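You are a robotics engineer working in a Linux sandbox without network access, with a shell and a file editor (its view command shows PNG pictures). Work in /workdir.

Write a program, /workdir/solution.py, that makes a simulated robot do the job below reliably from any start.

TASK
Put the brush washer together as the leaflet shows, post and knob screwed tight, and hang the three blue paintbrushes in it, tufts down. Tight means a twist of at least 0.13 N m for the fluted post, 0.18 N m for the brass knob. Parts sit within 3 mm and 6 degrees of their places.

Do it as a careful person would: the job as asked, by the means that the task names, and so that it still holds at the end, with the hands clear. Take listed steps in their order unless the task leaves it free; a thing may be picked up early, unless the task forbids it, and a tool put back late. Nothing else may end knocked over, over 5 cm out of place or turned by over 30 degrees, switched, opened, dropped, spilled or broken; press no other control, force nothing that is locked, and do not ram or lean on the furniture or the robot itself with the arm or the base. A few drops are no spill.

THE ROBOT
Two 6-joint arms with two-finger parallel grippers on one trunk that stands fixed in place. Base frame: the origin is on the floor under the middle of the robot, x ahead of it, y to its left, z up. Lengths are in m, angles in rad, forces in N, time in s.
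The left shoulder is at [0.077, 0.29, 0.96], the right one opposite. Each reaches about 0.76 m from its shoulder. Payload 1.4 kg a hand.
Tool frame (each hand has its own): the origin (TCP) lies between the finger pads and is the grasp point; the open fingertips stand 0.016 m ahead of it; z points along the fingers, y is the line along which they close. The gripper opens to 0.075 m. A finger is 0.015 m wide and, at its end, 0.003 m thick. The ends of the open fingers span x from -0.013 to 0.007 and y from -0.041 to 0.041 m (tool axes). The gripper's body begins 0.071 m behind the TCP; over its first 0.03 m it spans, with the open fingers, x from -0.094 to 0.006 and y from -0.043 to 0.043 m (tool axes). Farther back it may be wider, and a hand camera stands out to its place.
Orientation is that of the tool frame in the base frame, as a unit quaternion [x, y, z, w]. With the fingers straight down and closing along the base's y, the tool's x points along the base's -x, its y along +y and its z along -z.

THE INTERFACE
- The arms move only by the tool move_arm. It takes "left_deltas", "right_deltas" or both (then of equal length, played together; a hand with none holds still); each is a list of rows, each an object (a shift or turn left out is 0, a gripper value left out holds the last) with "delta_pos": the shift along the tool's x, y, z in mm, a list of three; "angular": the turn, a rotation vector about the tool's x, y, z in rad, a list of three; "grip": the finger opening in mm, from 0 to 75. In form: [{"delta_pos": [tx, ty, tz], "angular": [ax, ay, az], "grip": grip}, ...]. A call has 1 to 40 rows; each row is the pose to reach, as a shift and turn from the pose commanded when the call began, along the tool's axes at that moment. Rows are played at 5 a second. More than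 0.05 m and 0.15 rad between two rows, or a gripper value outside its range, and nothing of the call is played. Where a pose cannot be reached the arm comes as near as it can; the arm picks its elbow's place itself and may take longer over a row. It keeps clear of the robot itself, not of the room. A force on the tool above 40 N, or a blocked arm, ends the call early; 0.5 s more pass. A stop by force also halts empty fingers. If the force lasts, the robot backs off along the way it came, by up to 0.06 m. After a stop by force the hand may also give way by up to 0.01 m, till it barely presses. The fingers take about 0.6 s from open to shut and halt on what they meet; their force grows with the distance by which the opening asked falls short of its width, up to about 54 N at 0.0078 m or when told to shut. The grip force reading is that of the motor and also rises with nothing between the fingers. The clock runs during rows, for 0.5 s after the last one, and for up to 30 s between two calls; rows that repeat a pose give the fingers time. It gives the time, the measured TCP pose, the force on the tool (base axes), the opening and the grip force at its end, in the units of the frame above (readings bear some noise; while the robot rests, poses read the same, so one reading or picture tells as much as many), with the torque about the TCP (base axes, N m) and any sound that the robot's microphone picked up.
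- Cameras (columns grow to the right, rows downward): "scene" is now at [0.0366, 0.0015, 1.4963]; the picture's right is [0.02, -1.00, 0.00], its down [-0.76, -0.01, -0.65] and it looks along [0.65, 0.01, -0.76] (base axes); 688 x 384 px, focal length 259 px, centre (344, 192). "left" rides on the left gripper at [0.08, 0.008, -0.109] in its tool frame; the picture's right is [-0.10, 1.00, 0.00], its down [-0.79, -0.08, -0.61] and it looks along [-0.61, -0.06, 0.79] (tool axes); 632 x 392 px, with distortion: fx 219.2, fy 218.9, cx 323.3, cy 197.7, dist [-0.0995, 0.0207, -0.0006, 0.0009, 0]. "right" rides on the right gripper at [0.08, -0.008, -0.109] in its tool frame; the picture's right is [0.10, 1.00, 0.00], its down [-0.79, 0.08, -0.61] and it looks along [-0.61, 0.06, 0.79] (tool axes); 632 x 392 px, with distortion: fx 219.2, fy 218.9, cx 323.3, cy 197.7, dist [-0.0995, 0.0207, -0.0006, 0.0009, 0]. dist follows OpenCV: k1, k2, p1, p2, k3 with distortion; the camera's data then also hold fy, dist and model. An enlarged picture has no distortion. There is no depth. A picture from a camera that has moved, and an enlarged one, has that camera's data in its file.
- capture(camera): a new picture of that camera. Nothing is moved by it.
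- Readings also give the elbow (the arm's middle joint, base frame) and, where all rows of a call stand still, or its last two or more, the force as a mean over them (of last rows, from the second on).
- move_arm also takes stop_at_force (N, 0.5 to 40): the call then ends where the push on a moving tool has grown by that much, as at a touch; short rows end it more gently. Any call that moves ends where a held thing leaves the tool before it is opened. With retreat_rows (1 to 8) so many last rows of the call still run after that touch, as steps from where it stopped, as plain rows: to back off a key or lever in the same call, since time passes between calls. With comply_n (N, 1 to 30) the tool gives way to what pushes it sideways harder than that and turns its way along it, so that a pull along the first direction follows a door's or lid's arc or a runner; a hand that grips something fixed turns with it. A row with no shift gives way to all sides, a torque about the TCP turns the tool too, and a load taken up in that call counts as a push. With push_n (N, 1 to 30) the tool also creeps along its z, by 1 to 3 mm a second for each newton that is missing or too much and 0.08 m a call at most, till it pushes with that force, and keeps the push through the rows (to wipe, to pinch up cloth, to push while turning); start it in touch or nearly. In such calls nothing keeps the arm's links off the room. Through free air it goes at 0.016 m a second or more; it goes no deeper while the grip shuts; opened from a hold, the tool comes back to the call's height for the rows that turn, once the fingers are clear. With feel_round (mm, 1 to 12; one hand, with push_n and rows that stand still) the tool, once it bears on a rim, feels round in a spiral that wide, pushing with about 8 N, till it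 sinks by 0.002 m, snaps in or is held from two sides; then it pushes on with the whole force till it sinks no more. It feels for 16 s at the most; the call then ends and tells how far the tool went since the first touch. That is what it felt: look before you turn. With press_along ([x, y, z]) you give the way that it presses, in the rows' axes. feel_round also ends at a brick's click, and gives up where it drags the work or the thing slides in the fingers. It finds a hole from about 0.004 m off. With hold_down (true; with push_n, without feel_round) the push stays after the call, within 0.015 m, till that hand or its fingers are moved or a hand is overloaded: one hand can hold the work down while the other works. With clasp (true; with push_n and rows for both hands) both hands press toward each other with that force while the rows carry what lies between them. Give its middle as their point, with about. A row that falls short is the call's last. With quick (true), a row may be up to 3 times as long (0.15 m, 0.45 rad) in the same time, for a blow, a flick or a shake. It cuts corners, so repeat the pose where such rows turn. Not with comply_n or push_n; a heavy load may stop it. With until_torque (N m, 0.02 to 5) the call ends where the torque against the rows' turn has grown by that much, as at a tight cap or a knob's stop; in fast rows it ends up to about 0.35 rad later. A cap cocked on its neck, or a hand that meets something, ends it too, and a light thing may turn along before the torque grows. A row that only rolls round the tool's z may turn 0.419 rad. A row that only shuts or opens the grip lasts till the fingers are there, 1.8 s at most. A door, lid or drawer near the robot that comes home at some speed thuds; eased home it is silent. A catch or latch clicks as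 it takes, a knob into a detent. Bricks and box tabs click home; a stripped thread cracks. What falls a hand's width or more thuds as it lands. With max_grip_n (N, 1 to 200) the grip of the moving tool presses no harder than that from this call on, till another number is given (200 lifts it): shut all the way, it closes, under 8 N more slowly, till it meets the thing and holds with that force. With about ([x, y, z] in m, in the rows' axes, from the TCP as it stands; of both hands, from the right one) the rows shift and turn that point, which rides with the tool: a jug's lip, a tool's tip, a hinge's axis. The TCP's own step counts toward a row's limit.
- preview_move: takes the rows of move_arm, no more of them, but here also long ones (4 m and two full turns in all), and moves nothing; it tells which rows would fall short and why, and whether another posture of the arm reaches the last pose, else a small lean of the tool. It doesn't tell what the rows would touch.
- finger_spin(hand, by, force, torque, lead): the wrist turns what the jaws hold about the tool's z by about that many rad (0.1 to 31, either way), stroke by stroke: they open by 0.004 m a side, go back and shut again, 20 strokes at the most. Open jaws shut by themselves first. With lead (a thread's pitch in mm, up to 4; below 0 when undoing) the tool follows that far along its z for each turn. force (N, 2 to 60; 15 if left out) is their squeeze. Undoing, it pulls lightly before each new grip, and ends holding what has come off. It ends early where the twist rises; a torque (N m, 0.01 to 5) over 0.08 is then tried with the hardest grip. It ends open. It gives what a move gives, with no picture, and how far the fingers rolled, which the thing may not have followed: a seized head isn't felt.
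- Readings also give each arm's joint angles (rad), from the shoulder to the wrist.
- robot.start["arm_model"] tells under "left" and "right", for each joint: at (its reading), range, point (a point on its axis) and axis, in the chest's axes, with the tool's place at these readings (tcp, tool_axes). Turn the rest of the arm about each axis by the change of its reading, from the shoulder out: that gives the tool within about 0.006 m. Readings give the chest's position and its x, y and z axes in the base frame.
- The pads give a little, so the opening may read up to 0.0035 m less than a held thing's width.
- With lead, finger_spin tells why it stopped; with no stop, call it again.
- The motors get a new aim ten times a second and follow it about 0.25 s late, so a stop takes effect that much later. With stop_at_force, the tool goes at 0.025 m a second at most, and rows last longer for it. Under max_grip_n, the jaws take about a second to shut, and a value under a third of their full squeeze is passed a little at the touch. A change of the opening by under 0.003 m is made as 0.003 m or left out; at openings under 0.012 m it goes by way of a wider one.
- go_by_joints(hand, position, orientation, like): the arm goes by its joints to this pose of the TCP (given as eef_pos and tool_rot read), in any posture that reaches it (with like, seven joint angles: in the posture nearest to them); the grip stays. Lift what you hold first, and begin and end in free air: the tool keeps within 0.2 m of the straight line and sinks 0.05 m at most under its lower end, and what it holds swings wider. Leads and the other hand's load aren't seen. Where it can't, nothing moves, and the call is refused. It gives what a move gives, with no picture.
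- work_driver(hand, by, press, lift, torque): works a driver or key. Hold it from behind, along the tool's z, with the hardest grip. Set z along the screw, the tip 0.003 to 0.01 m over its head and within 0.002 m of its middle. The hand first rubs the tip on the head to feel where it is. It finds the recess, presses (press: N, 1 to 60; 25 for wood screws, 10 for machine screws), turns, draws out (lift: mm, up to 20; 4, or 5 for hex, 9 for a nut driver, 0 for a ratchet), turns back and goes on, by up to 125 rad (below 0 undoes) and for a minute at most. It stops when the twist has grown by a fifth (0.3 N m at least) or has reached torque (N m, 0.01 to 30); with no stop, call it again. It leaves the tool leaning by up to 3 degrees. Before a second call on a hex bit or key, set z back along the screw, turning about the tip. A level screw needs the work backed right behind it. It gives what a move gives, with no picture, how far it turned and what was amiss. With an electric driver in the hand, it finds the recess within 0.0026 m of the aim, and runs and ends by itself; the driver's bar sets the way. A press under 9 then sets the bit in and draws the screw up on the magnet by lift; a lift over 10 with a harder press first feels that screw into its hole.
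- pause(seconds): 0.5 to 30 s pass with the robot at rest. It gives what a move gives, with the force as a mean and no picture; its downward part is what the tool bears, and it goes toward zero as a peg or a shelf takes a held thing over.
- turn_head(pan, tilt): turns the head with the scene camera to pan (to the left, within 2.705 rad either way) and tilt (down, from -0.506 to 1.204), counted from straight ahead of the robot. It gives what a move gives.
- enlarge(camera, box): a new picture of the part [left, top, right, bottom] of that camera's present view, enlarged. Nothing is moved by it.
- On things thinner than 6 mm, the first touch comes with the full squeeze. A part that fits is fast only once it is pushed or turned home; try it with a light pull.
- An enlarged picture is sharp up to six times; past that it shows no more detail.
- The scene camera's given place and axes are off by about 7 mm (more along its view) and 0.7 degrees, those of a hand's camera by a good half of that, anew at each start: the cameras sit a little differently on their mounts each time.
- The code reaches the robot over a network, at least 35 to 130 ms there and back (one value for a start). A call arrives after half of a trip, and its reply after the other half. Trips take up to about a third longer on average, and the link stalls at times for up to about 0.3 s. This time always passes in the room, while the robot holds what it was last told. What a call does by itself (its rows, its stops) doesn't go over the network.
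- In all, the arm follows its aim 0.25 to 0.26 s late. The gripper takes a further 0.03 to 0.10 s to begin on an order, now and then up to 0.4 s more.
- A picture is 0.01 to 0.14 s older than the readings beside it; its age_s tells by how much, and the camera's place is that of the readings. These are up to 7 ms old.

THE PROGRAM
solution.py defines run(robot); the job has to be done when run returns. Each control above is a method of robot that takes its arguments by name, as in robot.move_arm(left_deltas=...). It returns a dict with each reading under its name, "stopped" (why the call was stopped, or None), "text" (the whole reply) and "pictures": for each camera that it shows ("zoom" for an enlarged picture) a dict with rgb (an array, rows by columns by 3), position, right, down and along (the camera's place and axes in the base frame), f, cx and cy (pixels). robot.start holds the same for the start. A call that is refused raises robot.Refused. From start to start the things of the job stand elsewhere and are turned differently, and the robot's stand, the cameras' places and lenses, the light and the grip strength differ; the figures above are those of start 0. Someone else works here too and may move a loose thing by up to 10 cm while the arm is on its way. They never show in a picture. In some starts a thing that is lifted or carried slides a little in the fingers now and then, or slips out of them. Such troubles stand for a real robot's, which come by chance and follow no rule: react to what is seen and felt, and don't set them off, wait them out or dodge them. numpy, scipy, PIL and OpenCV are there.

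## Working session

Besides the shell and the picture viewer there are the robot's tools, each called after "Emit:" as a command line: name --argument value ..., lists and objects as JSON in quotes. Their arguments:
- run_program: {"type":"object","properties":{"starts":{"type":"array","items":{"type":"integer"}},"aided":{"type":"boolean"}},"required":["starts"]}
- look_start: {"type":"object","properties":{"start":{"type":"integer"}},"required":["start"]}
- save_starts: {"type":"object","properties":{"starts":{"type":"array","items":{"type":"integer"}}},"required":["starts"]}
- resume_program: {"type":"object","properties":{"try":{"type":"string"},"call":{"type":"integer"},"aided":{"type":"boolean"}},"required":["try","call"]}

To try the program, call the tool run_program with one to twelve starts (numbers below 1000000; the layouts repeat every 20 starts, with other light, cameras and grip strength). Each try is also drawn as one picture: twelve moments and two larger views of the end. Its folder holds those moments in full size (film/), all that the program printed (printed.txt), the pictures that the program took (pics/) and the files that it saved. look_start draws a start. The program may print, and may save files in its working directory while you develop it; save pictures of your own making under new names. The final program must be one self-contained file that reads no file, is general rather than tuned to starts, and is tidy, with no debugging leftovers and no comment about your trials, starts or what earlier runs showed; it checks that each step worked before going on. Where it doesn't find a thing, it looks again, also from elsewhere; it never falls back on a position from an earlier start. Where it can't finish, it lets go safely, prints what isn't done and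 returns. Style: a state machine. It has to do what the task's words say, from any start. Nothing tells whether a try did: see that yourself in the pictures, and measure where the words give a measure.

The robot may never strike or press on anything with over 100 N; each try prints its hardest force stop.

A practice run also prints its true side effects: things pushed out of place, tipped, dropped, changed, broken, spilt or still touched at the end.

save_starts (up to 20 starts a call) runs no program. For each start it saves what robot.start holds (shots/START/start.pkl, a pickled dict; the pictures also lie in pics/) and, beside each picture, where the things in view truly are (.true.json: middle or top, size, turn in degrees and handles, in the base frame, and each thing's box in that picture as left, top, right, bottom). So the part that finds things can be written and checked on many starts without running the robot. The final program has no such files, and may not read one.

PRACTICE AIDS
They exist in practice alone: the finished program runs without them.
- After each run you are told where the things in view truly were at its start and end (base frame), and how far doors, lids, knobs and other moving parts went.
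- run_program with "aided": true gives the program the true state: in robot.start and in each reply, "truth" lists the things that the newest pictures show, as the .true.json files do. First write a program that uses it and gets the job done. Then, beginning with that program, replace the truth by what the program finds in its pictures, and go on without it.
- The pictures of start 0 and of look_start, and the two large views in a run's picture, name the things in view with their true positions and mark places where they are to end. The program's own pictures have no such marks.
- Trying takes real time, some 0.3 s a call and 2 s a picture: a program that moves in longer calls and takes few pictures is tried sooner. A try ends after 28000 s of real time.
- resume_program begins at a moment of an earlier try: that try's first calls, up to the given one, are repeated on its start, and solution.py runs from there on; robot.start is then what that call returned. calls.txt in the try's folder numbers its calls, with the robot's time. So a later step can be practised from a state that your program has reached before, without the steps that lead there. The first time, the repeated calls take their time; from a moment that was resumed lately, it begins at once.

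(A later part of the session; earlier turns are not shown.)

```bash
cd /workdir; cat src/e_bench.py src/f_plan.py
```

```text
# ---------------------------------------------------------------------------------------------
# The bench: what is known about the things, and the looks that keep it up to date
# ---------------------------------------------------------------------------------------------

SPINS = hinge(Z, np.arange(36) * 10 * DEG)
ON_BOARD = spread((2, 2, 0.05), (0.05, 0.05, 3))
AT_REST = spread((2.5, 2.5, 0.3), (0.3, 0.3, 3))
ON_SEAT = spread((0.5, 0.5, 2), 2)
ANYHOW = spread(3, 5)


class Part(Body):
    def __init__(self, kind):
        super().__init__(np.eye(4), kind.shape, name=kind.name)
        self.kind, self.done = kind, False

    def stances(self, tilt):
        """The poses about the part's mark that have its axis tilted so, and the mark's height at rest."""
        step = min(3 * MM / (0.35 * self.shape.height), 10 * DEG)
        turns = hinge(Z, np.linspace(0, 2 * np.pi, 1 + int(2 * np.pi * np.sin(tilt) / step), endpoint=False))
        stances = turns @ hinge(Y, tilt) @ pose(-self.kind.mark * Z)
        heights = (self.shape.solids[:, :2] - self.kind.mark) * np.cos(tilt) - self.shape.solids[:, 3:] * np.sin(tilt)
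        return stances, -heights.min()


class Bench:
    def __init__(self, robot):
        self.robot = robot
        self.arms = [Arm(robot, side) for side in ("left", "right")]
        self.head = Body(np.eye(4), name="scene")
        self.pot, *self.parts = (Part(kind) for kind in KINDS)
        self.disc, self.brushes = self.parts[2], self.parts[4:]
        self.trunk, self.board = Body(np.eye(4), TRUNK, name="trunk"), Body(np.eye(4), BOARD, name="board")
        self.fixtures = [self.trunk, *(Body(np.eye(4), shape, self.board) for shape in (LEAFLET_ZONE, WALLS))]
        self.table, self.rests = Body(np.eye(4), TABLE, self.board), []
        self.known = []

    def other(self, arm):
        return self.arms[arm is self.arms[0]]

    def load(self, arm):
        return next((part for part in self.known if part.parent is arm.tool), None)

    def forget(self, part):
        part.put(part.world)
        part.done = False
        self.known = [body for body in self.known if not body.rides_on(part)]

    def admit(self, part):
        self.known += [body for body in (self.pot, *self.parts) if body.rides_on(part)]

    @property
    def missing(self):
        return [part for part in (self.pot, *self.parts) if part not in self.known]

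    @property
    def ground(self):
        return [self.board, self.table, *self.rests]

    @property
    def stack(self):
        """The pot and what is mounted on it."""
        return [body for body in self.known if body.rides_on(self.pot)]

    @property
    def blockers(self):
        hands = [body for arm in self.arms for body in (arm.tool, *arm.fingers)]
        return [self.board, self.trunk, *self.known, *hands]

    def seats(self, part):
        """The free places at which a part belongs, the farthest from the brushes' arm first."""
        brushes = np.mean([brush.position for brush in self.brushes], 0)
        shoulder = min((arm.shoulder for arm in self.arms), key=lambda point: norm(point - brushes))
        facing = rot(Z * angle_about(Z, X, shoulder - self.pot.position))
        spots = [self.pot.position]
        if part in self.brushes:
            hung = [brush.position for brush in self.brushes if brush.parent is self.pot and brush is not part]
            spots = [hole for hole in carry(self.disc.world, np.c_[HOLES, np.zeros(3)] * MM)
                     if all(norm((hole - tip)[:2]) > 25 * MM for tip in hung)]
        return [pose([*spot[:2], self.pot.position[2] + part.kind.seat], facing)
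                for spot in sorted(spots, key=lambda spot: -norm(spot - shoulder))]

    def seat_near(self, part, point):
        return min((seat[:3, 3] for seat in self.seats(part)), key=lambda spot: norm(spot - point))

    def off_seat(self, part):
        """How far the middle of a part lies from where it belongs."""
        half = part.shape.height / 2 * Z
        return carry(part.world, half) - half - self.seat_near(part, part.position)

    def seated(self, part):
        return norm(self.off_seat(part) * [0.6, 0.6, 1]) < 3 * MM and slant(part.world) < 6 * DEG

    def mount(self, part):
        """Notes that a part now stands upright on the stack."""
        seat = self.seat_near(part, part.position)
        axes = rot(turn_between(part.world[:3, 2], Z)) @ part.world[:3, :3]
        part.put(pose([*seat[:2], max(part.position[2], seat[2])], axes), self.pot)

    def capture(self, camera):
        return View(self.robot.capture(camera=camera.name)["pictures"][camera.name], camera)

    def _detail(self, camera, low, high):
        corners = [int(round(value)) for value in (*low, *high)]
        return self.robot.enlarge(camera=camera.name, box=corners)["pictures"]["zoom"]

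    def enlarge(self, wide, points):
        """A close view of some points, from the camera of a wide view."""
        pixels = wide.project(points).clip(0, wide.size)
        half = np.clip(0.55 * np.ptp(pixels, axis=0) + 6, wide.size / 12, wide.size / 2)
        middle = np.clip((pixels.min(0) + pixels.max(0)) / 2, half, wide.size - half)
        return View(self._detail(wide.camera, middle - half, middle + half), wide.camera)

    def overview(self):
        """One sharp view of the board and what is round it, pieced together from enlarged ones."""
        wide = self.capture(self.head)
        pixels = wide.project(carry(self.board.world, np.array(box((-200, 230), (-520, 520), (0, 90))) * MM))
        tile = wide.size // 4
        counts = np.ceil(np.ptp(pixels, axis=0) / tile).astype(int).clip(1, 4)
        first = ((pixels.min(0) + pixels.max(0) - counts * tile) // 2).clip(0, wide.size - counts * tile)
        rows = [[self._detail(self.head, first + tile * (column, row), first + tile * (column + 1, row + 1))
                 for column in range(counts[0])] for row in range(counts[1])]
        rgb = np.vstack([np.hstack([piece["rgb"] for piece in row]) for row in rows])
        return View({**rows[0][0], "rgb": rgb}, self.head)

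    def find_board(self, pan, tilt):
        """Finds the board, and sets the head's camera right by it and by the robot's own trunk."""
        self.robot.turn_head(pan=pan, tilt=tilt)
        picture = self.robot.capture(camera="scene")["pictures"]["scene"]
        self.head.local = camera_pose(picture)
        wide, pair = View(picture, self.head), [self.board, self.trunk]
        stances, spots = hinge(Z, np.arange(-25, 26) * DEG), lattice((250, 650), (-250, 250), [BOARD_TOP], 6)
        for self.board.local in Search(wide, []).best(BOARD, stances, spots, 1):
            loose = {self.head: spread(10, 0.8), self.board: spread((12, 12, 1), (0.02, 0.02, 1))}
            if Fit([wide], pair, loose, pair).support[self.board] > 0.6:
                overview = self.overview()
                Fit([wide, overview], pair, {frame: covariance / 4 for frame, covariance in loose.items()}, pair)
                return overview
        return None

    def _tinted(self, view, kind, spots):
        """Those spots at which a view shows the colour of a kind of part."""
        ground = carry(self.board.world, lattice((-150, 150), (-410, 410), [0], 10))
        ground = ground[view.shows(view.project(ground))]
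        shades = np.log(view.smooth + 1) @ kind.tint[0]
        shades -= np.median(shades[view.cells(ground)] if len(ground) else shades)
        ring = around(kind.spot, 5) @ view.camera.world[:3, :2].T
        return spots[np.median(shades[view.cells(spots[:, None] + ring)], 1) > kind.tint[1]]

    def find(self, part, view):
        """Searches a view for a part, first as it would rest and then at any tilt."""
        search, rise = Search(view, self.blockers), 8.5 * (part in self.brushes)
        for tilts, covariance in ((part.kind.tilts, AT_REST), (range(15, 180, 15), ANYHOW)):
            starts = []
            for tilt in tilts:
                stances, height = part.stances(tilt * DEG)
                spots = carry(self.board.world, lattice((-200, 260), (-620, 620), [height / MM + rise], 2))
                starts += search.best(part.shape, stances, search.lively(self._tinted(view, part.kind, spots)), 4)
            self.admit(part)
            if self.choose_pose([view], part, starts + self.seats(part), covariance):
                if self.disc.rides_on(part):
                    self.find_holes([view])
                return True
            self.forget(part)
        return False

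    def note_rests(self):
        """Notes the little blocks that the brushes are laid out on."""
        spots = [carry(brush.world, along * MM * Z) for brush in self.brushes if brush in self.known
                 for along in (40, 128)]
        self.rests = [Body(pose([x, y, self.board.position[2]]), REST) for x, y, _ in spots]

    def check_places(self, overview):
        """Forgets the loose things that a view from the head no longer shows where they were."""
        loose = [part for part in self.known if part.parent is None]
        fit = Fit([overview], [self.board, self.trunk, *loose], {self.head: spread(0.5, 0.05)}, self.blockers)
        for part in loose:
            if fit.seen[part] > 8 and fit.support[part] < 0.55:
                self.forget(part)

    def find_holes(self, views):
        """Finds how the disc is turned; once it is mounted, the whole stack turns with it."""
        body = self.disc.parent or self.disc
        self.choose_pose(views, body, body.local @ SPINS, spread((0.3, 0.3, 0.05), (0.05, 0.05, 4)))

    def choose_pose(self, views, body, starts, covariance):
        """Fits a body from several poses and keeps the best, or the first of equals; tells if it is good."""
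        riders = [other for other in self.known if other.rides_on(body)]
        results = [(0.0, False, body.local)]
        for number, body.local in enumerate(starts):
            fit = Fit(views, riders, {body: covariance}, self.blockers, rounds=(1, 0.3, 0))
            whole = sum(len(outline(view, body, [body])[0]) for view in views)
            good = fit.support[body] > 0.55 and fit.merit[body] > 0.1 * whole + 3
            results.append((sum(fit.merit.values()) + 2 * (number == 0), good, body.local, fit.support[body], whole))
        dbg('   choose', body.name, ' '.join(f'{r[0]:.0f}/{r[3]:.2f}/{r[4]}' for r in results[1:]))
        _, good, body.local = max(results, key=lambda result: result[0])[:3]
        return good

    def calibrate_camera(self, arm):
        """Finds how the hand's camera sits on its mount from the outlines of the fingers."""
        wide = self.capture(arm.camera)
        Fit([wide], arm.fingers, {arm.camera: spread(5, 0.3)}, arm.fingers)
        points = np.vstack([outline(wide, finger, [])[0] for finger in arm.fingers])
        Fit([wide, self.enlarge(wide, points)], arm.fingers, {arm.camera: spread(2, 0.3)}, arm.fingers)

    def fit(self, views, loose):
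        """Fits the hands that took the views, and the loose things, to the views."""
        arms = [arm for arm in self.arms if any(view.camera is arm.camera for view in views)]
        fingers = [finger for arm in arms for finger in arm.fingers if len(arms) > 1]
        bodies = [self.board] + [body for body in self.known if body.parent in (None, self.pot) or body in loose]
        fit = Fit(views, bodies + fingers, {**{arm.tool: arm.forecast() for arm in arms}, **loose}, self.blockers)
        for arm in arms:
            if sum(fit.seen[body] * (fit.support[body] - 0.4) for body in bodies) > 5:
                arm.learn(fit.covariance[arm.tool])
            arm.tool.local = arm.true_pose(arm.joints)
        return fit

    def glance(self, arm):
        """Takes a wide view from a hand and learns from it where that hand is."""
        wide = self.capture(arm.camera)
        self.fit([wide], {})
        return wide

    def views(self, arms, focus):
        """A wide view from each of some hands, and then a close view of some points from each."""
        wides = [self.glance(arm) for arm in arms]
        return wides + [self.enlarge(wide, focus) for wide in wides]

    def expect(self, fit, part):
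        """Gives a part up as lost if a fit should have met it and has not."""
        if fit.seen[part] > 12 and fit.support[part] < 0.38:
            self.forget(part)
            raise Trouble(f"the {part.name} is not where it was")

    def measure(self, views, loose):
        fit = self.fit(views, loose)
        for part in reversed(loose):
            self.expect(fit, part)

    def pin_down(self, part, overview, arm):
        """Measures a newly found part from two sides: how far along the head's ray, and how it lies."""
        slides = pose(np.outer([0, 1, -1, 2, -2, 3, -3, -4, -5, -6], 8 * MM * unit(part.position - self.head.position)))
        views = [overview, *self.views([arm], np.vstack(carry_each(slides[:5], part.skin)))]
        self.choose_pose(views, part, slides @ part.local, ANYHOW)
        self.measure(views, {part: ANYHOW})
        off = self.off_seat(part)
        if self.seated(part) or (part.kind.torque and norm(off[:2]) < 3 * MM and abs(off[2]) < 10 * MM):
            self.mount(part)
            part.done = not part.kind.torque


# ---------------------------------------------------------------------------------------------
# Planning: routes, grasps and places to look from
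# ---------------------------------------------------------------------------------------------

Grasp = collections.namedtuple("Grasp", "ease arm hold opening")

# Manners of gripping, the best first: their worth, the shift along the part (in lengths of it),
# how much less deep the fingers reach, and how much wider than the part they open.
MANNERS = [(1, 0, 0, 16 * MM), (0.8, 0, 3.5 * MM, 16 * MM),
           (0.7, 0.06, 3.5 * MM, 8 * MM), (0.7, -0.06, 3.5 * MM, 8 * MM)]
HOVER = 25 * MM


def hold_pose(kind, lean, along=0.0, shy=0.0):
    """The tool's pose in the frame of a part that it holds by the waist, leaning from its axis."""
    height = kind.waist + along * kind.shape.height + (2.5 + 8 * abs(np.cos(lean)) + 7.3 * abs(np.sin(lean))) * MM
    return pose(height * Z) @ hinge(Y, -lean) @ DOWN @ pose(-PAD - shy * Z)


def above(part, takes):
    """The poses at which the hand hovers before it goes down to take a part."""
    return pose((part.skin[:, 2].max() + 35 * MM - takes[..., 2, 3:]).clip(35 * MM, 60 * MM) * Z) @ takes


def welcome(part):
    """How welcome each of the spins is on a seat: the disc's holes should lie as the seat has them."""
    return 1 - (0.45 if part.shape is DISC else 0) * (1 - np.cos(np.arange(36) * 30 * DEG))


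class Planner:
    def __init__(self, bench):
        self.bench = bench
        self.random = np.random.default_rng(0)

    def clearance(self, arm, joints, opening, ignore=(), only=None, slack=0.0):
        """The least distance of an arm, and of its load with some slack under it, from everything else."""
        bench, load = self.bench, self.bench.load(arm)
        centres, radii = arm.balls(joints, opening)
        bodies = [body for body in bench.known + bench.ground + bench.fixtures if body not in ignore]
        if load in bodies:
            skin = carry_each(arm.true_pose(joints) @ load.local, load.shape.skin)
            centres = np.concatenate([centres, *(skin - sink * Z for sink in {0.0, slack})], -2)
            radii = np.r_[radii, np.zeros(centres.shape[-2] - len(radii))]
        gaps = [body.shape.distance(carry(inverse(body.world), centres))
                for body in only or bodies if body.parent is not arm.tool]
        if not only:
            other = bench.other(arm)
            others, sizes = other.balls(other.joints, other.opening)
            big = sizes > 6 * MM
            tip = np.vstack([others[big], other.tool.position]), np.r_[sizes[big], other.opening / 2 + 0.015]
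            gaps.append((cdist(centres.reshape(-1, 3), tip[0]) - tip[1] - 0.01).min(1).reshape(centres.shape[:-1]))
        return (np.min(gaps, 0) - radii).min(-1)

    def ease(self, arm, goals, opening, close=(), ignore=()):
        """How easy each pose is for the arm: 1 is comfortable, 0 or less impossible.

        The hand may come right up to the bodies in `close`, and should keep well off the others.
        """
        joints = arm.joints_for(goals)
        ease = np.minimum((arm.chain.room(joints) - 0.04) / 0.25, 1)
        fits = ease > 0
        if fits.any():
            gap = self.clearance(arm, joints[fits], opening, [*close, *ignore]) / (15 * MM)
            if close:
                gap = np.minimum(gap, self.clearance(arm, joints[fits], opening, ignore, close) / (2 * MM))
            ease[fits] = np.minimum(ease[fits], gap)
        return ease * (1 - 0.02 * norm(joints[..., 4:] - [np.pi / 2, 0]))

    def route(self, arm, goal, slack=15 * MM):
        """Postures through which the arm gets to a goal posture without touching anything."""
        if arm.chain.room(goal) < -0.03:
            raise Trouble(f"the {arm.side} arm cannot get there")
        ends = np.array([arm.joints, goal])
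        poses = arm.true_pose(ends)
        gaps = self.clearance(arm, ends, arm.opening, slack=slack) - 2 * MM
        low, high = arm.chain.limits + [[0.05], [-0.05]]

        def lifted(rise):
            lifts = [pose((poses[:, 2, 3].max() + rise - end[2, 3]) * Z) for end in poses]
            return list(arm.joints_for(lifts @ poses).clip(low, high))

        def detour():
            first, last = lifted(self.random.uniform(0, 0.1))
            via = (first + last) / 2 + self.random.normal([0, -0.3, 0, 0, 0, 0], 0.4)
            return [first, via.clip(low, high), last][self.random.integers(2):3 - self.random.integers(2)]

        ways = itertools.chain([[]], map(lifted, (0, 0.03, 0.06, 0.1, 0.15)), (detour() for _ in range(150)))
        for way in ways:
            path = np.concatenate([np.linspace(a, b, 2 + int(norm(b - a) / 0.03))
                                   for a, b in zip([arm.joints, *way], [*way, goal])])
            away = norm(arm.true_pose(path)[:, None, :3, 3] - poses[:, :3, 3])
            needed = (gaps + 0.2 * (away - 25 * MM).clip(0)).min(1).clip(None, 12 * MM)
            if (self.clearance(arm, path, arm.opening, slack=slack) > needed).all():
                return [*way, goal]
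        raise Trouble(f"the {arm.side} arm has no clear way")

    def way_out(self, arm, frame):
        """The best straight shift that takes the open hand from a pose toward free air."""
        back, inward = -frame[:3, 2], unit((arm.shoulder - frame[:3, 3]) * [1, 1, 0])
        ways = unit(np.array([back, back + Z, Z, 2 * back + inward, back + inward, inward]))
        shifts = ways[:, None] * np.arange(16)[:, None] * 5 * MM
        joints = arm.joints_for(pose(shifts) @ frame)
        gaps, room = self.clearance(arm, joints, arm.opening), arm.chain.room(joints)
        free = (gaps > min(gaps[0, 0] - MM, 3 * MM)) & (room > min(room[0, 0] - 0.005, 0.02))
        gain = gaps.clip(None, HOVER) - gaps[0, 0] - 0.02 * norm(shifts) - np.arange(6)[:, None] * 2 * MM
        return shifts.reshape(-1, 3)[(gain * free.cumprod(1)).argmax()]

    def taking(self, arm, part, holds, opening):
        """How easy it is to take a part with each of some holds; the fingers should close level."""
        takes = part.world @ holds
        ease, level = np.full(takes.shape[:-2], -1.0), 1 - 3 * np.abs(takes[..., 2, 1])
        takes = takes[level > 0]
        ease[level > 0] = level[level > 0] * np.minimum(self.ease(arm, takes, opening, [part, *self.bench.ground]),
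                                                        self.ease(arm, above(part, takes), opening, [part]))
        return ease

    def setting(self, arm, part, seat, holds):
        """How easy it is to set a part on a seat with each of some holds, spun about its axis."""
        bench, kind = self.bench, part.kind
        sets, rise = seat @ holds, pose((kind.entry - kind.seat + HOVER) * Z)
        close = [Body(seat, part.shape), *bench.stack, bench.board]
        ease = np.minimum(self.ease(arm, sets, kind.width + 10 * MM, close, [part]),
                          self.ease(arm, rise @ sets, kind.width, ignore=[part]))
        return np.min([np.roll(ease, shift, 0) for shift in range(7 if kind.torque else 1)], 0)

    def grasp(self, part):
        """The easiest way to take a part to its seat or, failing that, just to take it."""
        leans, seat, grasps = np.arange(-110, 111, 5) * DEG, self.bench.seats(part)[0], []
        for worth, along, shy, play in MANNERS:
            holds = SPINS[:, None] @ np.array([hold_pose(part.kind, lean, along, shy) for lean in leans])
            opening = part.kind.width + play
            for arm in self.bench.arms:
                taking, setting = self.taking(arm, part, holds, opening), self.setting(arm, part, seat, holds)
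                setting = np.max([share * np.roll(setting, -k, 0) for k, share in enumerate(welcome(part))], 0)
                ease = np.minimum(taking, np.maximum(setting, 0.02 * taking)) * (1 - 0.3 * np.abs(leans - 20 * DEG))
                grasps.append(Grasp(worth * ease.max(), arm, holds.reshape(-1, 4, 4)[ease.argmax()], opening))
            best = max(grasps, key=lambda grasp: grasp.ease)
            if best.ease > 0.3:
                break
        return best

    def goal(self, arm, part, seat):
        """The seat, spun about its axis to suit the arm that holds a part, and how easy it then is."""
        ease = self.setting(arm, part, seat, SPINS @ inverse(part.local)) * welcome(part)
        return ease.max(), seat @ SPINS[ease.argmax()]

    def stroke(self, arm, part, holds, starts):
        """The longest clockwise run of tool poses round a mounted part, begun within some steps of a hold."""
        poses = part.world @ hinge(Z, -np.arange(72) * 10 * DEG)[:, None] @ holds
        free = self.ease(arm, poses[:36], part.kind.width + 12 * MM, self.bench.stack) > 0.25
        runs = [poses[first:first + np.argmin(np.roll(free[:, k], -first)), k]
                for k in range(len(holds)) for first in range(starts)]
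        return max(runs, key=len)

    def resting_place(self, arm, part):
        """A tool pose that lays the held part on a free spot of the board, upright if it can stand."""
        bench, axis = self.bench, (DOWN @ part.local)[:3, 2]
        spots = carry(bench.board.world, lattice((-120, 120), (-360, 360), [0.5], 60))
        places = []
        for wanted in (Z, X, -X):
            if round(90 * (1 - wanted[2])) in part.kind.tilts:
                tool = pose(axes=rot(turn_between(axis, wanted))) @ DOWN
                skin = carry(tool @ part.local, part.shape.skin)
                tool = shifted(tool, -np.r_[skin[:, :2].mean(0), skin[:, 2].min()])
                goals = (pose(spots)[:, None] @ SPINS[::3] @ tool).reshape(-1, 4, 4)
                reach = np.abs(carry_each(inverse(bench.board.world) @ goals @ part.local, part.shape.skin))
                goals = goals[(reach[..., :2] < BOARD_CORNERS[0]).all((1, 2))]
                ease = np.min([self.ease(arm, pose(rise * Z) @ goals, part.kind.width + 16 * MM, [bench.board])
                               for rise in (2 * MM, HOVER)], 0)
                ease *= (1 + wanted[2]) * (1 - norm(goals[:, :3, 3] - MIDDLE[:3, 3]))
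                places.append((ease.max(), goals[ease.argmax()]))
        ease, place = max(places, key=lambda entry: entry[0])
        if ease <= 0:
            raise Trouble(f"there is no place for the {part.name}")
        return place

    def lookout(self, arm, spot, rival):
        """A posture from which a hand's camera sees a spot across the view of a rival camera."""
        eyes = []
        for far, rise, aside in itertools.product((0.24, 0.3, 0.36), (0.2, 0.4, 0.6), (-0.6, -0.3, 0, 0.3, 0.6)):
            eye = pose([-far * np.cos(rise), 0, far * np.sin(rise)]) @ hinge(Z, aside) @ hinge(Y, rise - 0.25)
            eyes.append(pose(spot) @ SPINS @ eye @ pose(axes=np.array([Y, Z, X]).T))
        eyes = np.concatenate(eyes)
        goals = eyes @ inverse(arm.camera.local)
        offsets = eyes[:, :3, 3] - spot
        across = np.abs(np.sin(angle_about(Z, rival - spot, offsets)))
        merit = self.ease(arm, goals, arm.opening) * (0.1 + across) * (1.2 - norm(offsets) - 1.5 * offsets[:, 2])
        return arm.joints_for(goals[merit.argmax()]) if merit.max() > 0 else arm.parked
```

```bash
cd /workdir; cat src/g_job.py
```

```text
# ---------------------------------------------------------------------------------------------
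# The job, as a state machine: each state does one step, checks it and names the next state
# ---------------------------------------------------------------------------------------------

STATES = """survey search choose plan approach grasp lift bring align lower engage take_over screw tighten release verify inspect put_down recover give_up""".split()
IN_HAND = spread((1, 0.7, 1), (0.7, 1.5, 0.7))
PECKS = MM * np.vstack([np.zeros((2, 2)), around(1.3, 5), around(2.4, 7)])
MOST_SETBACKS = 6
MOST_STROKES = 40


class Job:
    def __init__(self, robot):
        self.bench = Bench(robot)
        self.planner = Planner(self.bench)
        self.mishaps = Trouble, robot.Refused
        self.part, self.arm, self.surveyed = None, self.bench.arms[0], False
        self.hold = self.goal = self.sweep = None
        self.setbacks = self.fumbles = self.pecks = self.strokes = 0

    def run(self, state):
        while state:
            try:
                state = state()
            except self.mishaps as mishap:
                print(f"Setback: {mishap}")
                self.setbacks += 1
                state = self.recover if self.setbacks < MOST_SETBACKS else self.give_up

    # Steps that several states share

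    @property
    def helper(self):
        return self.bench.other(self.arm)

    @property
    def height(self):
        return self.part.position[2] - self.bench.pot.position[2]

    def travel(self, arm, joints):
        if norm(joints - arm.joints) > 0.03:
            arm.follow(self.planner.route(arm, joints))

    def park(self):
        for arm in (self.helper, self.arm):
            self.travel(arm, arm.parked)

    def look_at(self, spot):
        """Brings the nearest free hand to where it looks at a spot across the head's line of sight."""
        bench = self.bench
        arm = min((arm for arm in bench.arms if not bench.load(arm)), key=lambda arm: norm(arm.shoulder - spot))
        self.travel(bench.other(arm), bench.other(arm).parked)
        self.travel(arm, self.planner.lookout(arm, spot, bench.head.position))
        return arm

    def tool_for(self, height, aside=(0, 0)):
        """The tool's pose that has the held part upright over its seat, with its foot at a height."""
        seat = self.bench.seat_near(self.part, self.goal[:3, 3])
        return pose(seat + [*aside, height - self.part.kind.seat], self.goal[:3, :3]) @ inverse(self.part.local)

    def check_hold(self, arms):
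        """Measures how the part lies in the fingers, and where its seat is; tells if it has kept still."""
        bench, arm, part = self.bench, self.arm, self.part
        if arm.opening < 2 * MM:
            raise Trouble(f"the {part.name} is not in the hand")
        before = part.local
        views = bench.views(arms, np.vstack([part.skin, part.position - 30 * MM * Z]))
        pads, axes = carry(arm.tool.world, PAD), arm.tool.world[:3, :3]
        pivots = hinge(axes[:, 1], np.arange(-60, 61, 3) * DEG, pads) @ part.world
        search = Search(views[arms.index(arm)], [body for body in bench.blockers if body is not part])
        slid = search.best(part.shape, pose(-pads) @ pivots, pads + lattice((-30, 30), [0], (-30, 30), 1.5) @ axes.T, 5)
        bench.choose_pose(views, part, [before, *(inverse(arm.tool.world) @ frame for frame in slid)], 4 * IN_HAND)
        fit = bench.fit(views, {part: IN_HAND, bench.pot: ON_BOARD})
        dbg('held', arm.opening, tw(twist_to(part.local, inverse(self.hold))), fit.support[part])
        if fit.support[part] < 0.45:
            raise Trouble(f"the {part.name} cannot be made out in the hand")
        bench.expect(fit, bench.pot)
        return norm(twist_to(part.local, before) * LEVER) < 6 * MM

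    def raise_part(self):
        """Lifts the held part clear of the board, or of the stack."""
        part, pot = self.part, self.bench.pot
        over_pot = norm((part.position - pot.position)[:2]) < POT.radius
        rise = pot.position[2] + over_pot * part.kind.entry + HOVER - part.skin[:, 2].min()
        if rise > 2 * MM:
            self.arm.shift(max(rise, 0 if over_pot else HOVER) * Z)

    def grip_part(self, force):
        self.arm.grip(0, force)
        dbg('gripped', self.arm.opening, self.arm.force)
        if abs(self.arm.opening + MM - self.part.kind.width) > 4 * MM:
            raise Trouble(f"the fingers have missed the {self.part.name}")

    def let_go(self):
        self.arm.steer(self.arm.reading)
        self.arm.grip(self.part.kind.width + 12 * MM)

    def withdraw(self):
        self.arm.shift(self.planner.way_out(self.arm, self.arm.tool.world))

    def wind_back(self):
        """Turns the open hand back round the mounted part; returns the poses of the next stroke."""
        bench, arm, part = self.bench, self.arm, self.part
        postures = arm.joints_for(pose(part.position) @ self.sweep)
        arm.follow(postures[norm(postures - arm.joints).argmin()::-1])
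        bench.measure([bench.glance(arm)], {part: spread((0.1, 0.1, 1), 0.3), bench.pot: ON_BOARD})
        bench.mount(part)
        arm.settle(pose(part.position) @ self.sweep[0])
        return pose(part.position) @ self.sweep

    # States: finding things

    def survey(self):
        """Finds the board and the things on it, and lets each hand learn where it truly is."""
        bench = self.bench
        self.park()
        overview = next(filter(None, (bench.find_board(pan, tilt) for pan in (0, 0.3, -0.3) for tilt in (1.1, 0.9))), None)
        if overview is None:
            raise Trouble("the board is nowhere to be seen")
        for part in sorted(bench.missing, key=lambda part: part.shape is POST):
            bench.find(part, overview)
        bench.note_rests()
        for arm in bench.arms:
            for number, (y, yaw, lean) in enumerate(((0.3, -40, 15), (0.2, -90, 25), (0.15, 10, 5))):
                frame = pose([0.35, y * arm.outward, 0.95]) @ hinge(Z, yaw * DEG * arm.outward) @ hinge(Y, -lean * DEG)
                self.travel(arm, arm.joints_for(frame @ DOWN))
                if number == 0:
                    bench.calibrate_camera(arm)
                bench.glance(arm)
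            self.travel(arm, arm.parked)
        self.surveyed = True
        return self.choose

    def search(self):
        """Finds what has been lost or moved: from the head, else from the hands; then measures it."""
        bench = self.bench
        self.park()
        overview = bench.overview()
        bench.check_places(overview)
        while bench.missing:
            part = bench.missing[0]
            spots = carry(bench.board.world, lattice([-60], (-300, 300), [130], 200))
            views = itertools.chain([overview], (bench.glance(self.look_at(spot)) for spot in spots))
            if not any(bench.find(part, view) for view in views):
                raise Trouble(f"the {part.name} is nowhere to be seen")
            dbg('FOUND', part.name, part.position / MM, part.world[:3, 2], T(part.name))
            if part is not bench.pot:
                bench.pin_down(part, overview, self.look_at(part.skin.mean(0) + 50 * MM * Z))
                dbg('PINNED', carry(part.world, part.shape.height / 2 * Z) / MM, part.world[:3, 2], T(part.name))
        return self.choose

    def choose(self):
        """Picks the next part in the leaflet's order, and goes on from where that part is."""
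        bench = self.bench
        if bench.missing:
            return self.search
        if bench.load(self.arm):
            return self.lift if self.fumbles < 2 else self.put_down
        if all(part.done for part in bench.parts):
            return self.inspect
        self.part = next(part for part in bench.parts if not part.done)
        return self.take_over if self.part.parent is bench.pot else self.plan

    # States: taking a part

    def plan(self):
        self.park()
        grasp = self.planner.grasp(self.part)
        dbg('plan', self.part.name, grasp.arm.side, grasp.ease, 'lean', np.arctan2(-grasp.hold[2, 0], -grasp.hold[2, 2]) / DEG)
        if grasp.ease <= 0:
            raise Trouble(f"the {self.part.name} cannot be taken as it lies")
        self.arm, self.hold = grasp.arm, grasp.hold
        self.arm.grip(grasp.opening)
        return self.approach

    def approach(self):
        bench, arm, part = self.bench, self.arm, self.part
        self.travel(arm, arm.joints_for(above(part, part.world @ self.hold)))
        bench.measure(bench.views([arm], part.skin), {part: AT_REST})
        return self.grasp

    def grasp(self):
        bench, arm, part = self.bench, self.arm, self.part
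        arm.glide(shifted(part.world @ self.hold, 6 * MM * Z))
        bench.measure([bench.glance(arm)], {part: AT_REST})
        arm.glide(part.world @ self.hold, step=2 * MM)
        arm.settle(part.world @ self.hold)
        self.grip_part(30)
        part.put(arm.tool.world @ inverse(self.hold), arm.tool)
        self.fumbles = 0
        return self.lift

    def lift(self):
        self.raise_part()
        self.check_hold([self.arm])
        self.pecks = 0
        return self.bring

    # States: putting it on the stack

    def bring(self):
        bench, arm, part = self.bench, self.arm, self.part
        self.travel(self.helper, self.helper.parked)
        ease, self.goal = self.planner.goal(arm, part, bench.seats(part)[0])
        dbg('goal', ease)
        if ease <= 0 or self.fumbles > 4:
            return self.put_down
        self.travel(arm, arm.joints_for(self.tool_for(part.kind.entry + HOVER)))
        self.travel(self.helper, self.planner.lookout(self.helper, part.position - 10 * MM * Z, arm.camera.position))
        return self.align if self.check_hold(bench.arms) else self.slid()

    def slid(self):
        self.fumbles += 1
        self.raise_part()
        return self.bring

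    def align(self):
        height = min(self.height + 6 * MM, self.part.kind.entry + 5 * MM)
        self.arm.glide(self.tool_for(max(self.height, height + 4 * MM)), step=3 * MM)
        self.arm.glide(self.tool_for(height), step=2 * MM)
        return self.lower if self.check_hold(self.bench.arms) else self.slid()

    def lower(self):
        """Lowers the part in small steps, keeping it over its seat, until something bears it."""
        arm, part, kind = self.arm, self.part, self.part.kind
        unhindered = arm.lag[2]
        for _ in range(70):
            before = self.height
            miss = twist_to(self.tool_for(before, PECKS[self.pecks]) @ part.local, part.world)
            centred = norm(miss[:2]) < 0.7 * MM
            if before > kind.entry - 2 * MM:
                gain, drop = 0.7, 1.5 * MM if centred else 0.3 * MM
            else:
                gain, drop = 0 if centred else 0.4, 4 * MM
            arm.nudge(gain * miss - drop * np.r_[Z, 0, 0, 0], part.local[:3, 3])
            dbg('down', self.bench.off_seat(part) / MM, slant(part.world) / DEG, arm.force, tw(arm.lag))
            if self.height > kind.entry + 3 * MM:
                unhindered = arm.lag[2]
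            borne = unhindered - arm.lag[2] > (5 if before - self.height < drop / 3 else 10) * MM
            if borne or self.height < kind.seat - 2 * MM or norm(arm.lag[:3]) > 18 * MM:
                break
        steady = self.check_hold(self.bench.arms)
        off = self.bench.off_seat(part)
        dbg('lowered', off / MM, slant(part.world) / DEG)
        if norm(off[:2]) < 4 * MM and self.height < (kind.entry - 2 * MM if kind.torque else kind.seat + 3 * MM):
            return self.engage if kind.torque else self.release
        self.pecks += 1
        if self.pecks == len(PECKS):
            raise Trouble(f"the {part.name} does not go in")
        return self.align if steady else self.slid()

    def engage(self):
        """Gives the thread its first turn before the fingers let go."""
        arm, part = self.arm, self.part
        self.bench.mount(part)
        self.travel(self.helper, self.helper.parked)
        self.turn(self.planner.stroke(arm, part, [inverse(part.world) @ arm.tool.world], 1), press=3)
        self.withdraw()
        return self.take_over

    def turn(self, poses, press):
        """Turns the gripped part through some poses and lets go; tells if it ran freely."""
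        arm, free = self.arm, True
        if len(poses):
            arm.glide(poses[0], press=press)
            commands = [arm.aim(frame, press) for frame in poses]
            free = arm.play([step for ends in zip(commands, commands[1:]) for step in between(*ends, 2)], until_torque=0.1)
        dbg('stroke', self.strokes, len(poses), self.height / MM, free, arm.moment, arm.force, T('pot'), T(self.part.name))
        self.let_go()
        return free

    def take_over(self):
        """Brings the arm that can make the longest strokes round the mounted part."""
        bench, planner, part = self.bench, self.planner, self.part
        self.park()
        holds = np.array([hold_pose(part.kind, lean * DEG) for lean in (0, 10, 20, 30)])
        sweeps = {arm: planner.stroke(arm, part, holds, 36)[1:-1] for arm in (self.arm, self.helper)}
        arm = self.arm = max(sweeps, key=lambda arm: min(len(sweeps[arm]), 16))
        if len(sweeps[arm]) < 3:
            raise Trouble(f"no hand can turn the {part.name}")
        self.sweep, self.strokes = pose(-part.position) @ sweeps[arm], 0
        dbg('sweep', arm.side, len(self.sweep), np.arccos(-self.sweep[0][2, 2]) / DEG)
        middle = self.sweep[len(self.sweep) // 2]
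        arm.grip(part.kind.width + 12 * MM)
        way = planner.way_out(arm, shifted(middle, part.position))
        self.travel(arm, arm.joints_for(shifted(middle, part.position + way)))
        bench.measure(bench.views([arm], part.skin), {part: ON_SEAT, bench.pot: ON_BOARD})
        arm.glide(shifted(middle, part.position + 2 * MM * Z))
        return self.screw

    def screw(self):
        self.strokes += 1
        if self.strokes > MOST_STROKES:
            raise Trouble(f"the {self.part.name} does not screw down")
        poses = self.wind_back()
        self.grip_part(35)
        free = self.turn(poses, press=6)
        return self.screw if free or self.height > self.part.kind.seat + 3 * MM else self.tighten

    def tighten(self):
        """Turns slowly, pressing the pot onto the board, until the twist is well over what is asked."""
        arm, part = self.arm, self.part
        start = self.wind_back()[0]
        self.grip_part(200)
        torques, enough = [0.0, 0.0], 1.6 * part.kind.torque + 0.04
        for angle in np.arange(0, min(60, 10 * len(self.sweep) - 10), 1.5) * DEG:
            turned = swung(start, part.position, -angle * Z)
            arm.glide(turned, 3 * MM, press=25)
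            torques.append(arm.moment[2])
            if np.mean(torques[-3:]) > enough:
                break
        dbg('tighten', self.height / MM, np.array(torques), arm.force, T('pot'), T(part.name))
        arm.glide(turned, 3 * MM)
        if np.mean(torques[-3:]) > enough:
            return self.release
        self.let_go()
        return self.screw

    def release(self):
        self.bench.mount(self.part)
        self.let_go()
        self.withdraw()
        return self.verify

    def verify(self):
        bench, part = self.bench, self.part
        views = bench.views([self.arm] if part.kind.torque else bench.arms, part.skin)
        if part.shape is KNOB:
            bench.find_holes(views)
        self.check_seats([part], views)
        return self.choose

    def check_seats(self, parts, views):
        bench = self.bench
        bench.measure(views, {**dict.fromkeys(parts, ON_SEAT), bench.pot: ON_BOARD})
        for part in parts:
            dbg('seated', part.name, bench.off_seat(part) / MM, slant(part.world) / DEG, T('pot'), T(part.name))
            part.done = bench.seated(part)
            if not part.done:
                part.put(part.world, bench.pot if part.kind.torque else None)
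                raise Trouble(f"the {part.name} does not sit right")

    def inspect(self):
        """Looks once more at the hung brushes, and takes the hands away."""
        bench = self.bench
        focus = np.vstack([part.skin for part in bench.stack])
        views = bench.views([self.look_at(bench.disc.position + 20 * MM * Z)], focus)
        self.check_seats(bench.brushes, views + [bench.enlarge(bench.capture(bench.head), focus)])
        self.park()
        print("The brush washer is put together and the brushes hang in it.")

    # States: when something has gone wrong

    def put_down(self):
        """Lays the held part on the board, so that it can be taken anew."""
        bench, arm, part = self.bench, self.arm, self.part
        self.setbacks += 1
        place = self.planner.resting_place(arm, part)
        self.travel(arm, arm.joints_for(shifted(place, HOVER * Z)))
        bench.glance(arm)
        arm.glide(place, step=2 * MM)
        arm.settle(place)
        part.put(part.world)
        self.let_go()
        self.withdraw()
        return self.search if self.setbacks < MOST_SETBACKS else self.give_up

    def recover(self):
        """Eases the working arm and gets it clear; it keeps hold of what it still carries."""
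        bench, arm = self.bench, self.arm
        arm.steer(arm.reading)
        if bench.load(arm) and arm.opening < 2 * MM:
            bench.forget(self.part)
        if bench.load(arm):
            self.fumbles += 1
            self.raise_part()
        elif self.part:
            self.let_go()
            self.withdraw()
        return self.search if self.surveyed else self.survey

    def give_up(self):
        with contextlib.suppress(*self.mishaps):
            self.recover()
        with contextlib.suppress(*self.mishaps):
            if self.bench.load(self.arm):
                self.put_down()
        with contextlib.suppress(*self.mishaps):
            self.park()
        print("Not done:", ", ".join(part.name for part in self.bench.parts if not part.done) or "the last check")


def run(robot):
    job = Job(robot)
    job.run(job.survey)
```

```bash
cd /workdir; cat src/z_dev.py src/x5.py tools/dev.py tools/edit.py tools/brief.sh tools/ov.py tools/see.py tools/plan0.py tools/calls.py; ls; ls runs* tries* 2>/dev/null | tail -20
```

```text
# ---- development harness ----
import pickle, os, sys, time, traceback, io
np.set_printoptions(precision=2, suppress=True, linewidth=200)
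DEV = dict(calls=0, log=[], truth={}, views=[], out=None, t=0.0)
def dbg(*a):
    DEV['out'].write(f"[{DEV['calls']} {DEV['t']:.0f}s] " + ' '.join(str(round(x, 3)) if isinstance(x, float) else str(x) for x in a) + '\n'); DEV['out'].flush()
def tw(t): return np.round(np.r_[t[:3] / MM, t[3:] / DEG], 1)
def T(n): return [(*t['centre'], t['yaw'], t['tilt']) for t in DEV['truth'] if t['name'].endswith(n)]
class Spy:
    def __init__(s, robot): s.robot = robot; s.start = robot.start; s.Refused = robot.Refused; s.note('start', {}, robot.start)
    def note(s, name, kw, r):
        DEV['t'] = r.get('time', DEV['t'])
        if r.get('truth'): DEV['truth'] = r['truth']
        r = dict(r); r['pictures'] = {k: {a: b for a, b in p.items() if a != 'rgb'} for k, p in r.get('pictures', {}).items()}
        DEV['log'].append((name, kw, r))
    def __getattr__(s, name):
        def call(**kw):
            DEV['calls'] += 1
            try: r = getattr(s.robot, name)(**kw)
            except s.Refused as e:
                dbg('REFUSED', name, e); DEV['log'].append((name, kw, str(e))); raise
            s.note(name, kw, r)
            if r.get('stopped'): dbg('STOP', r['stopped'])
            extra = {k: v for k, v in r.items() if not k.startswith(('left_', 'right_', 'chest', 'head')) and 'joints allow' not in k and 'stopped in' not in k and 'of its own' not in k and k not in ('stopped', 'text', 'time', 'pictures', 'truth', 'taken')}
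            if extra and name != 'preview_move': dbg('EXTRA', name, extra)
            return r
        return call
_fit = Fit.__init__
def _fit_spy(s, views, bodies, loose, blockers, *a, **k):
    before = {f: f.local for f in loose}; t = time.time()
    _fit(s, views, bodies, loose, blockers, *a, **k); t = time.time() - t
    if OPT.get('fits', 1): dbg('   fit', [v.number for v in views], ' '.join(f"{f.name or 'tool'}{tw(twist_to(f.local, before[f]))}" for f in loose), ' '.join(f"{b.name[:3]}:{s.support[b]:.2f}/{s.seen[b]}" for b in bodies if s.seen[b]), f'{t:.1f}s')
    for v in views: v.state = (v.camera.world, [(b.shape, b.world, b in bodies) for b in dict.fromkeys([*bodies, *blockers])])
Fit.__init__ = _fit_spy
_view = View.__init__
class Stub: pass
def _view_spy(s, picture, camera):
    _view(s, picture, camera); s.number = DEV['calls']; s.stub = Stub(); s.stub.__dict__.update(number=s.number, pic={k: v for k, v in picture.items() if k != 'rgb'}, state=(camera.world, []))
    DEV['views'].append(s.stub)
View.__init__ = _view_spy
View.state = property(lambda s: s.stub.state, lambda s, v: setattr(s.stub, 'state', v))
def _named():
    d = {k: v for k, v in globals().items() if isinstance(v, (Lathed, Faceted)) or (isinstance(v, type) and v.__module__ == Body.__module__)}
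    d.update({f'F{k}': v for k, v in FINGERS.items()}); d.update({f'K{k.name}': k for k in KINDS}); return d
def save(obj, path):
    ids = {id(v): k for k, v in _named().items()}
    class P(pickle.Pickler):
        def persistent_id(s, o): return 'robot' if isinstance(o, Spy) else 'none' if isinstance(o, View) else 'refused' if getattr(o, '__name__', '') == 'Refused' else ids.get(id(o))
    with open(path, 'wb') as f: P(f).dump(obj)
def load(path, robot=None):
    d = _named(); d['robot'] = robot; d['none'] = None; d['refused'] = getattr(robot, 'Refused', None)
    class U(pickle.Unpickler):
        def persistent_load(s, k): return d[k]
    return U(open(path, 'rb')).load()
def _wrap(name):
    f = getattr(Job, name)
    def g(s):
        dbg('STATE', name, s.part.name if s.part else ''); save(s, f"st/{DEV['calls']:04d}_{name}.pkl")
        if OPT.get('until') == (name, s.part.name if s.part else ''): raise SystemExit
        try: return f(s)
        except Trouble as e: dbg('TROUBLE', name, e); raise
    g.__name__ = name; setattr(Job, name, g)
for _n in STATES: _wrap(_n)
_run = run
def run(robot):
    os.makedirs('st', exist_ok=True); DEV['out'] = open('dbg.txt', 'w'); spy = Spy(robot)
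    try:
        if OPT.get('resume'):
            job = load(OPT['resume'], spy)
            for arm in job.bench.arms:
                if arm.side + '_eef_pos' in robot.start: arm.read(robot.start)
            if OPT.get('script'): OPT['script'](job)
            else: job.run(getattr(job, OPT['resume'].split('/')[-1][5:-4]))
        else: _run(spy)
    except SystemExit: pass
    except Exception: dbg(traceback.format_exc()[-700:]); print(traceback.format_exc()[-80:])
    finally:
        pickle.dump(DEV['log'], open('log.pkl', 'wb')); save(DEV['views'], 'views.pkl')
# dev only: let each named part fall once, part way along its carry
_drops = list(OPT['drops']); _follow = Arm.follow; _bring = Job.bring; _rng = np.random.default_rng()
def _b(job):
    if job.part.name in _drops and job.bench.load(job.arm):
        _drops.remove(job.part.name); arm = job.arm
        job.goal = job.planner.goal(arm, job.part, job.bench.seats(job.part)[0])[1]
        route = job.planner.route(arm, arm.joints_for(job.tool_for(job.part.kind.entry + HOVER)))
        path = np.concatenate([np.linspace(a, b, 2 + int(norm(b - a) / 0.1)) for a, b in zip([arm.joints, *route], route)])
        share = _rng.uniform(0.1, 0.7); arm.follow(list(path[1:2 + int(share * len(path))]))
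        dbg('DROP', share, job.part.position / MM, job.part.world[:3, 2]); arm.grip(0.045); arm.steer(arm.command); arm.grip(0)
        raise Trouble('test drop')
    return _bring(job)
_b.__name__ = 'bring'; Job.bring = _b; MOST_SETBACKS = 16
import sys, os, glob, json
sys.dont_write_bytecode=True
OPT={}
_core=sorted(glob.glob('/workdir/src/[a-h]_*.py')+['/workdir/src/b2_parts.py'],key=lambda f:f.replace('b2_','b~'))
for _f in _core+['/workdir/src/z_dev.py']: exec(compile(open(_f).read(),_f,'exec'))
DEV['out']=sys.stdout
def rundir(n):
    a,_,b=str(n).partition('.'); return glob.glob(f'/workdir/runs/{int(a):03d}_start{b or "*"}')[0]
def grid(ims,cols):
    h=max(i.shape[0] for i in ims); w=max(i.shape[1] for i in ims); M=np.zeros((h*((len(ims)+cols-1)//cols),w*cols,3),np.uint8)
    for k,i in enumerate(ims): r,c=divmod(k,cols); M[r*h:r*h+i.shape[0],c*w:c*w+i.shape[1]]=i
    return M
def readlog(n):
    d=rundir(n); log=pickle.load(open(d+'/log.pkl','rb'))
    files=sorted([f for f in glob.glob(d+'/pics/*.png')],key=lambda f:int(os.path.basename(f).split('_')[0]))
    need=[p for _,_,r in log[1:] if isinstance(r,dict) for p in r['pictures'].values()]
    for p,f in zip(need,files[len(files)-len(need):]): p['file']=f
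    for k,p in log[0][2]['pictures'].items(): p['file']=f'{d}/pics/000_{k}.png'
    return log
def withrgb(p): return dict(p,rgb=cv2.imread(p['file'])[...,::-1])
def draw(v,bodies,blockers,sc=1,flip=False,text='',gamma=1):
    im=cv2.resize(np.ascontiguousarray((255*(v.rgb[...,::-1]/255)**gamma).astype(np.uint8)),None,fx=sc,fy=sc,interpolation=cv2.INTER_CUBIC if sc>1 else cv2.INTER_AREA)
    for k,b in enumerate(bodies):
        for u in (outline(v,b,blockers)[1]+0.5)*sc-0.5:
            cv2.circle(im,(int(round(u[0]*4)),int(round(u[1]*4))),3,[(0,0,255),(0,255,0),(255,0,255),(0,255,255)][k%4],-1,cv2.LINE_AA,2)
    if flip: im=np.ascontiguousarray(im[::-1,::-1])
    cv2.putText(im,text,(3,14),0,0.5,(0,255,255),1)
    return im
class Replay:
    class Refused(Exception): pass
    def __init__(s,n,at=0):
        s.log=readlog(n); s.at=at; s.start=s.full(s.log[0][2])
    def full(s,r): return dict(r,pictures={k:withrgb(p) for k,p in r['pictures'].items() if os.path.exists(p['file'])})
    def __getattr__(s,name):
        def call(**kw):
            s.at+=1
            if s.at>=len(s.log) or s.log[s.at][0]!=name: print('DIVERGED',s.at,name); raise SystemExit
            r=s.log[s.at][2]
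            if isinstance(r,str): raise s.Refused(r)
            return s.full(r)
        return call
def sub(path, a, b):
    path = '/workdir/src/' + path
    s = open(path).read(); assert s.count(a) == 1, (path, a, s.count(a)); open(path, 'w').write(s.replace(a, b))
def span(path, a, b, new):
    path = '/workdir/src/' + path
    s = open(path).read(); i = s.index(a); j = s.index(b, i + 1) if b else len(s); open(path, 'w').write(s[:i] + new + s[j:])
#!/bin/bash
for d in /workdir/runs/$1*; do echo $d; grep -v '   fit' $d/dbg.txt | grep -v 'STATE\|choose\| down\| held \| goal\|gripped\|stroke .* True' | sed 's/\[([^]]*)\]//g; s/  */ /g; s/ \[\]//g' | cut -c1-${3:-170} | head -${2:-70}; done
# ov.py run call... : the overview mosaics that ended at these calls
exec(open('/workdir/tools/dev.py').read())
def overview_at(n,k,head):
    log=readlog(n); a=k
    while log[a-1][0]=='enlarge': a-=1
    P=[(log[j][1]['box'],withrgb(log[j][2]['pictures']['zoom'])) for j in range(a,k+1)]
    rows=[[p for b,p in P if b[1]==t] for t in sorted({b[1] for b,p in P})]
    return View({**rows[0][0],'rgb':np.vstack([np.hstack([p['rgb'] for p in r]) for r in rows])},head)
if sys.argv[0].endswith('ov.py'):
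    ims=[]
    for a in sys.argv[1:]:
        n,k=a.split(':'); k=int(k); s=[s for s in load(rundir(n)+'/views.pkl') if s.number==k][-1]; v=overview_at(n,k,Body(s.state[0]))
        ims.append(draw(v,[],[],.7,text=a))
    cv2.imwrite('/workdir/v/a.png',grid(ims,1))
# see.py run [-r] [-cN] [-sSIZE] numbers...   (-r: raw)
exec(open('/workdir/tools/dev.py').read())
n=sys.argv[1]; log=readlog(n); stubs={s.number:s for s in load(rundir(n)+'/views.pkl')}; ims=[]; cols=3; size=520; raw=False
for a in sys.argv[2:]:
    if a=='-r': raw=not raw; continue
    if a.startswith('-c'): cols=int(a[2:]); continue
    if a.startswith('-s'): size=int(a[2:]); continue
    lo,hi=(a.split(':')*2)[:2]
    for k in sorted(stubs):
        if not int(lo)<=k<=int(hi): continue
        s=stubs[k]; p=withrgb(list(log[k][2]['pictures'].values())[0]); v=View(p,Body(s.state[0])); B=[(Body(w,sh),f) for sh,w,f in s.state[1]]; cam=log[k][1]['camera']
        ims.append(draw(v,[b for b,f in B if f and not raw],[b for b,f in B],min(size/v.size[0],size*0.7/v.size[1]),cam!='scene',f'{k} {cam}',0.8))
cv2.imwrite('/workdir/v/a.png',grid(ims,min(cols,len(ims))))
exec(open('/workdir/tools/dev.py').read())
POTS={0:(.52,-.045),1:(.47,-.095),13:(.47,-.095),2:(.42,.005),18:(.42,.005),3:(.47,.055),4:(.37,.005),5:(.37,-.045),17:(.37,-.045),6:(.37,.055),7:(.37,.105),11:(.37,.105),8:(.37,-.095),9:(.47,.105),19:(.47,.105),10:(.47,-.045),12:(.42,.055),14:(.52,.005),15:(.52,-.095),16:(.42,.105)}
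def fake(n):
    class R: start=pickle.load(open(f'/workdir/shots/{n}/start.pkl','rb')); Refused=Exception
    s=Bench(R); T=[t for c in ('scene','left','right') for t in json.load(open(f'/workdir/shots/{n}/pics/000_{c}.true.json'))['things']]
    s.pot.local=pose([*POTS[n],0.742]); s.board.local=shifted(s.pot.local,[-0.03,0,0])
    for part in s.parts[:4]:
        t=[t for t in T if part.name in t['name'].split()]
        part.local=pose([*t[0]['centre'][:2],0.742]) if t else pose(s.pot.position+[-0.08,0.31,0]) if part.name=='post' else pose(s.pot.position+[0.1,0.15,0])
    for part,y in zip(s.parts[4:],(-0.17,-0.245,-0.32)): part.local=pose(s.pot.position+[-0.096,y,0.0163],rot(Y*90*DEG))
    s.known=[s.pot,*s.parts]; s.note_rests()
    for a in s.arms: a.joints=a.parked; a.tool.local=a.true_pose(a.joints)
    return s,Planner(s)
lean=lambda h: round(np.arctan2(-h[2,0],-h[2,2])/DEG)
show=lambda g: f'{g.arm.side[0]}{max(g.ease,-1):.2f}@{lean(g.hold)}'
if sys.argv[0].endswith('plan0.py'):
  for n in map(int,sys.argv[1:]):
    b,p=fake(n); out=[]; t=time.time()
    for part in b.parts[:4]:
        out.append(f'{part.name} '+show(p.grasp(part))); part.put(b.seats(part)[0],b.pot)
        if part.kind.torque: out.append(str([len(p.stroke(a,part,np.array([hold_pose(part.kind,l*DEG) for l in (0,10,20,30)]),36)) for a in b.arms]))
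    print(n,' | '.join(out),f'{time.time()-t:.1f}s'); out=[]
    keep=[x.world for x in b.parts[4:]]; a=b.arms[1]
    d=a.chain.points[0]-b.pot.position; toward=np.arctan2(d[1],d[0])
    for yaw in (0,30,60,90):
        b.parts[2].local=pose(b.parts[2].local[:3,3],rot(Z*(toward+yaw*DEG))); o=[]
        for x,k in zip(b.parts[4:],keep): x.put(k)
        for part in b.parts[4:]: o.append(show(p.grasp(part))); part.put(b.seats(part)[0],b.pot)
        out.append(f'{yaw}: '+' '.join(o))
    print('    ',' | '.join(out),f'{time.time()-t:.1f}s')
exec(open('/workdir/tools/dev.py').read())
log=pickle.load(open(rundir(sys.argv[1])+'/log.pkl','rb'))
for k in range(int(sys.argv[2]),min(len(log),int(sys.argv[3])+1)):
    n,kw,r=log[k]
    if n!='move_arm': print(k,n,kw); continue
    s='left' if 'left_deltas' in kw else 'right'; rows=kw[s+'_deltas']
    print(k,s[0],len(rows),np.round(rows[-1]['delta_pos'],1),np.round(np.array(rows[-1]['angular'])/DEG,1),rows[-1].get('grip',''),{a:b for a,b in kw.items() if 'deltas' not in a},'->',np.array(r[s+'_eef_pos'])*1000,np.array(r[s+'_joint angles'])[[0,1,3,4,5,6]],r[s+'_contact_force'],r[s+'_moment'],r[s+'_opening'],r[s+'_grip_force'],r['stopped'] or '')
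    if len(sys.argv)>4: print([l for l in r['text'].split('\n') if not l.startswith(('left_','right_','chest','head','time'))])
__pycache__
old
pics
runs
shots
solution.py
src
start0
tools
v
013_start5
013_start8
014_start15
014_start8
015_start15
015_start8
016_start104
016_start107
016_start109
016_start111
016_start114
016_start116
017_start0
017_start12
017_start3
017_start4
018_start14
018_start15
018_start8
018_start9
```

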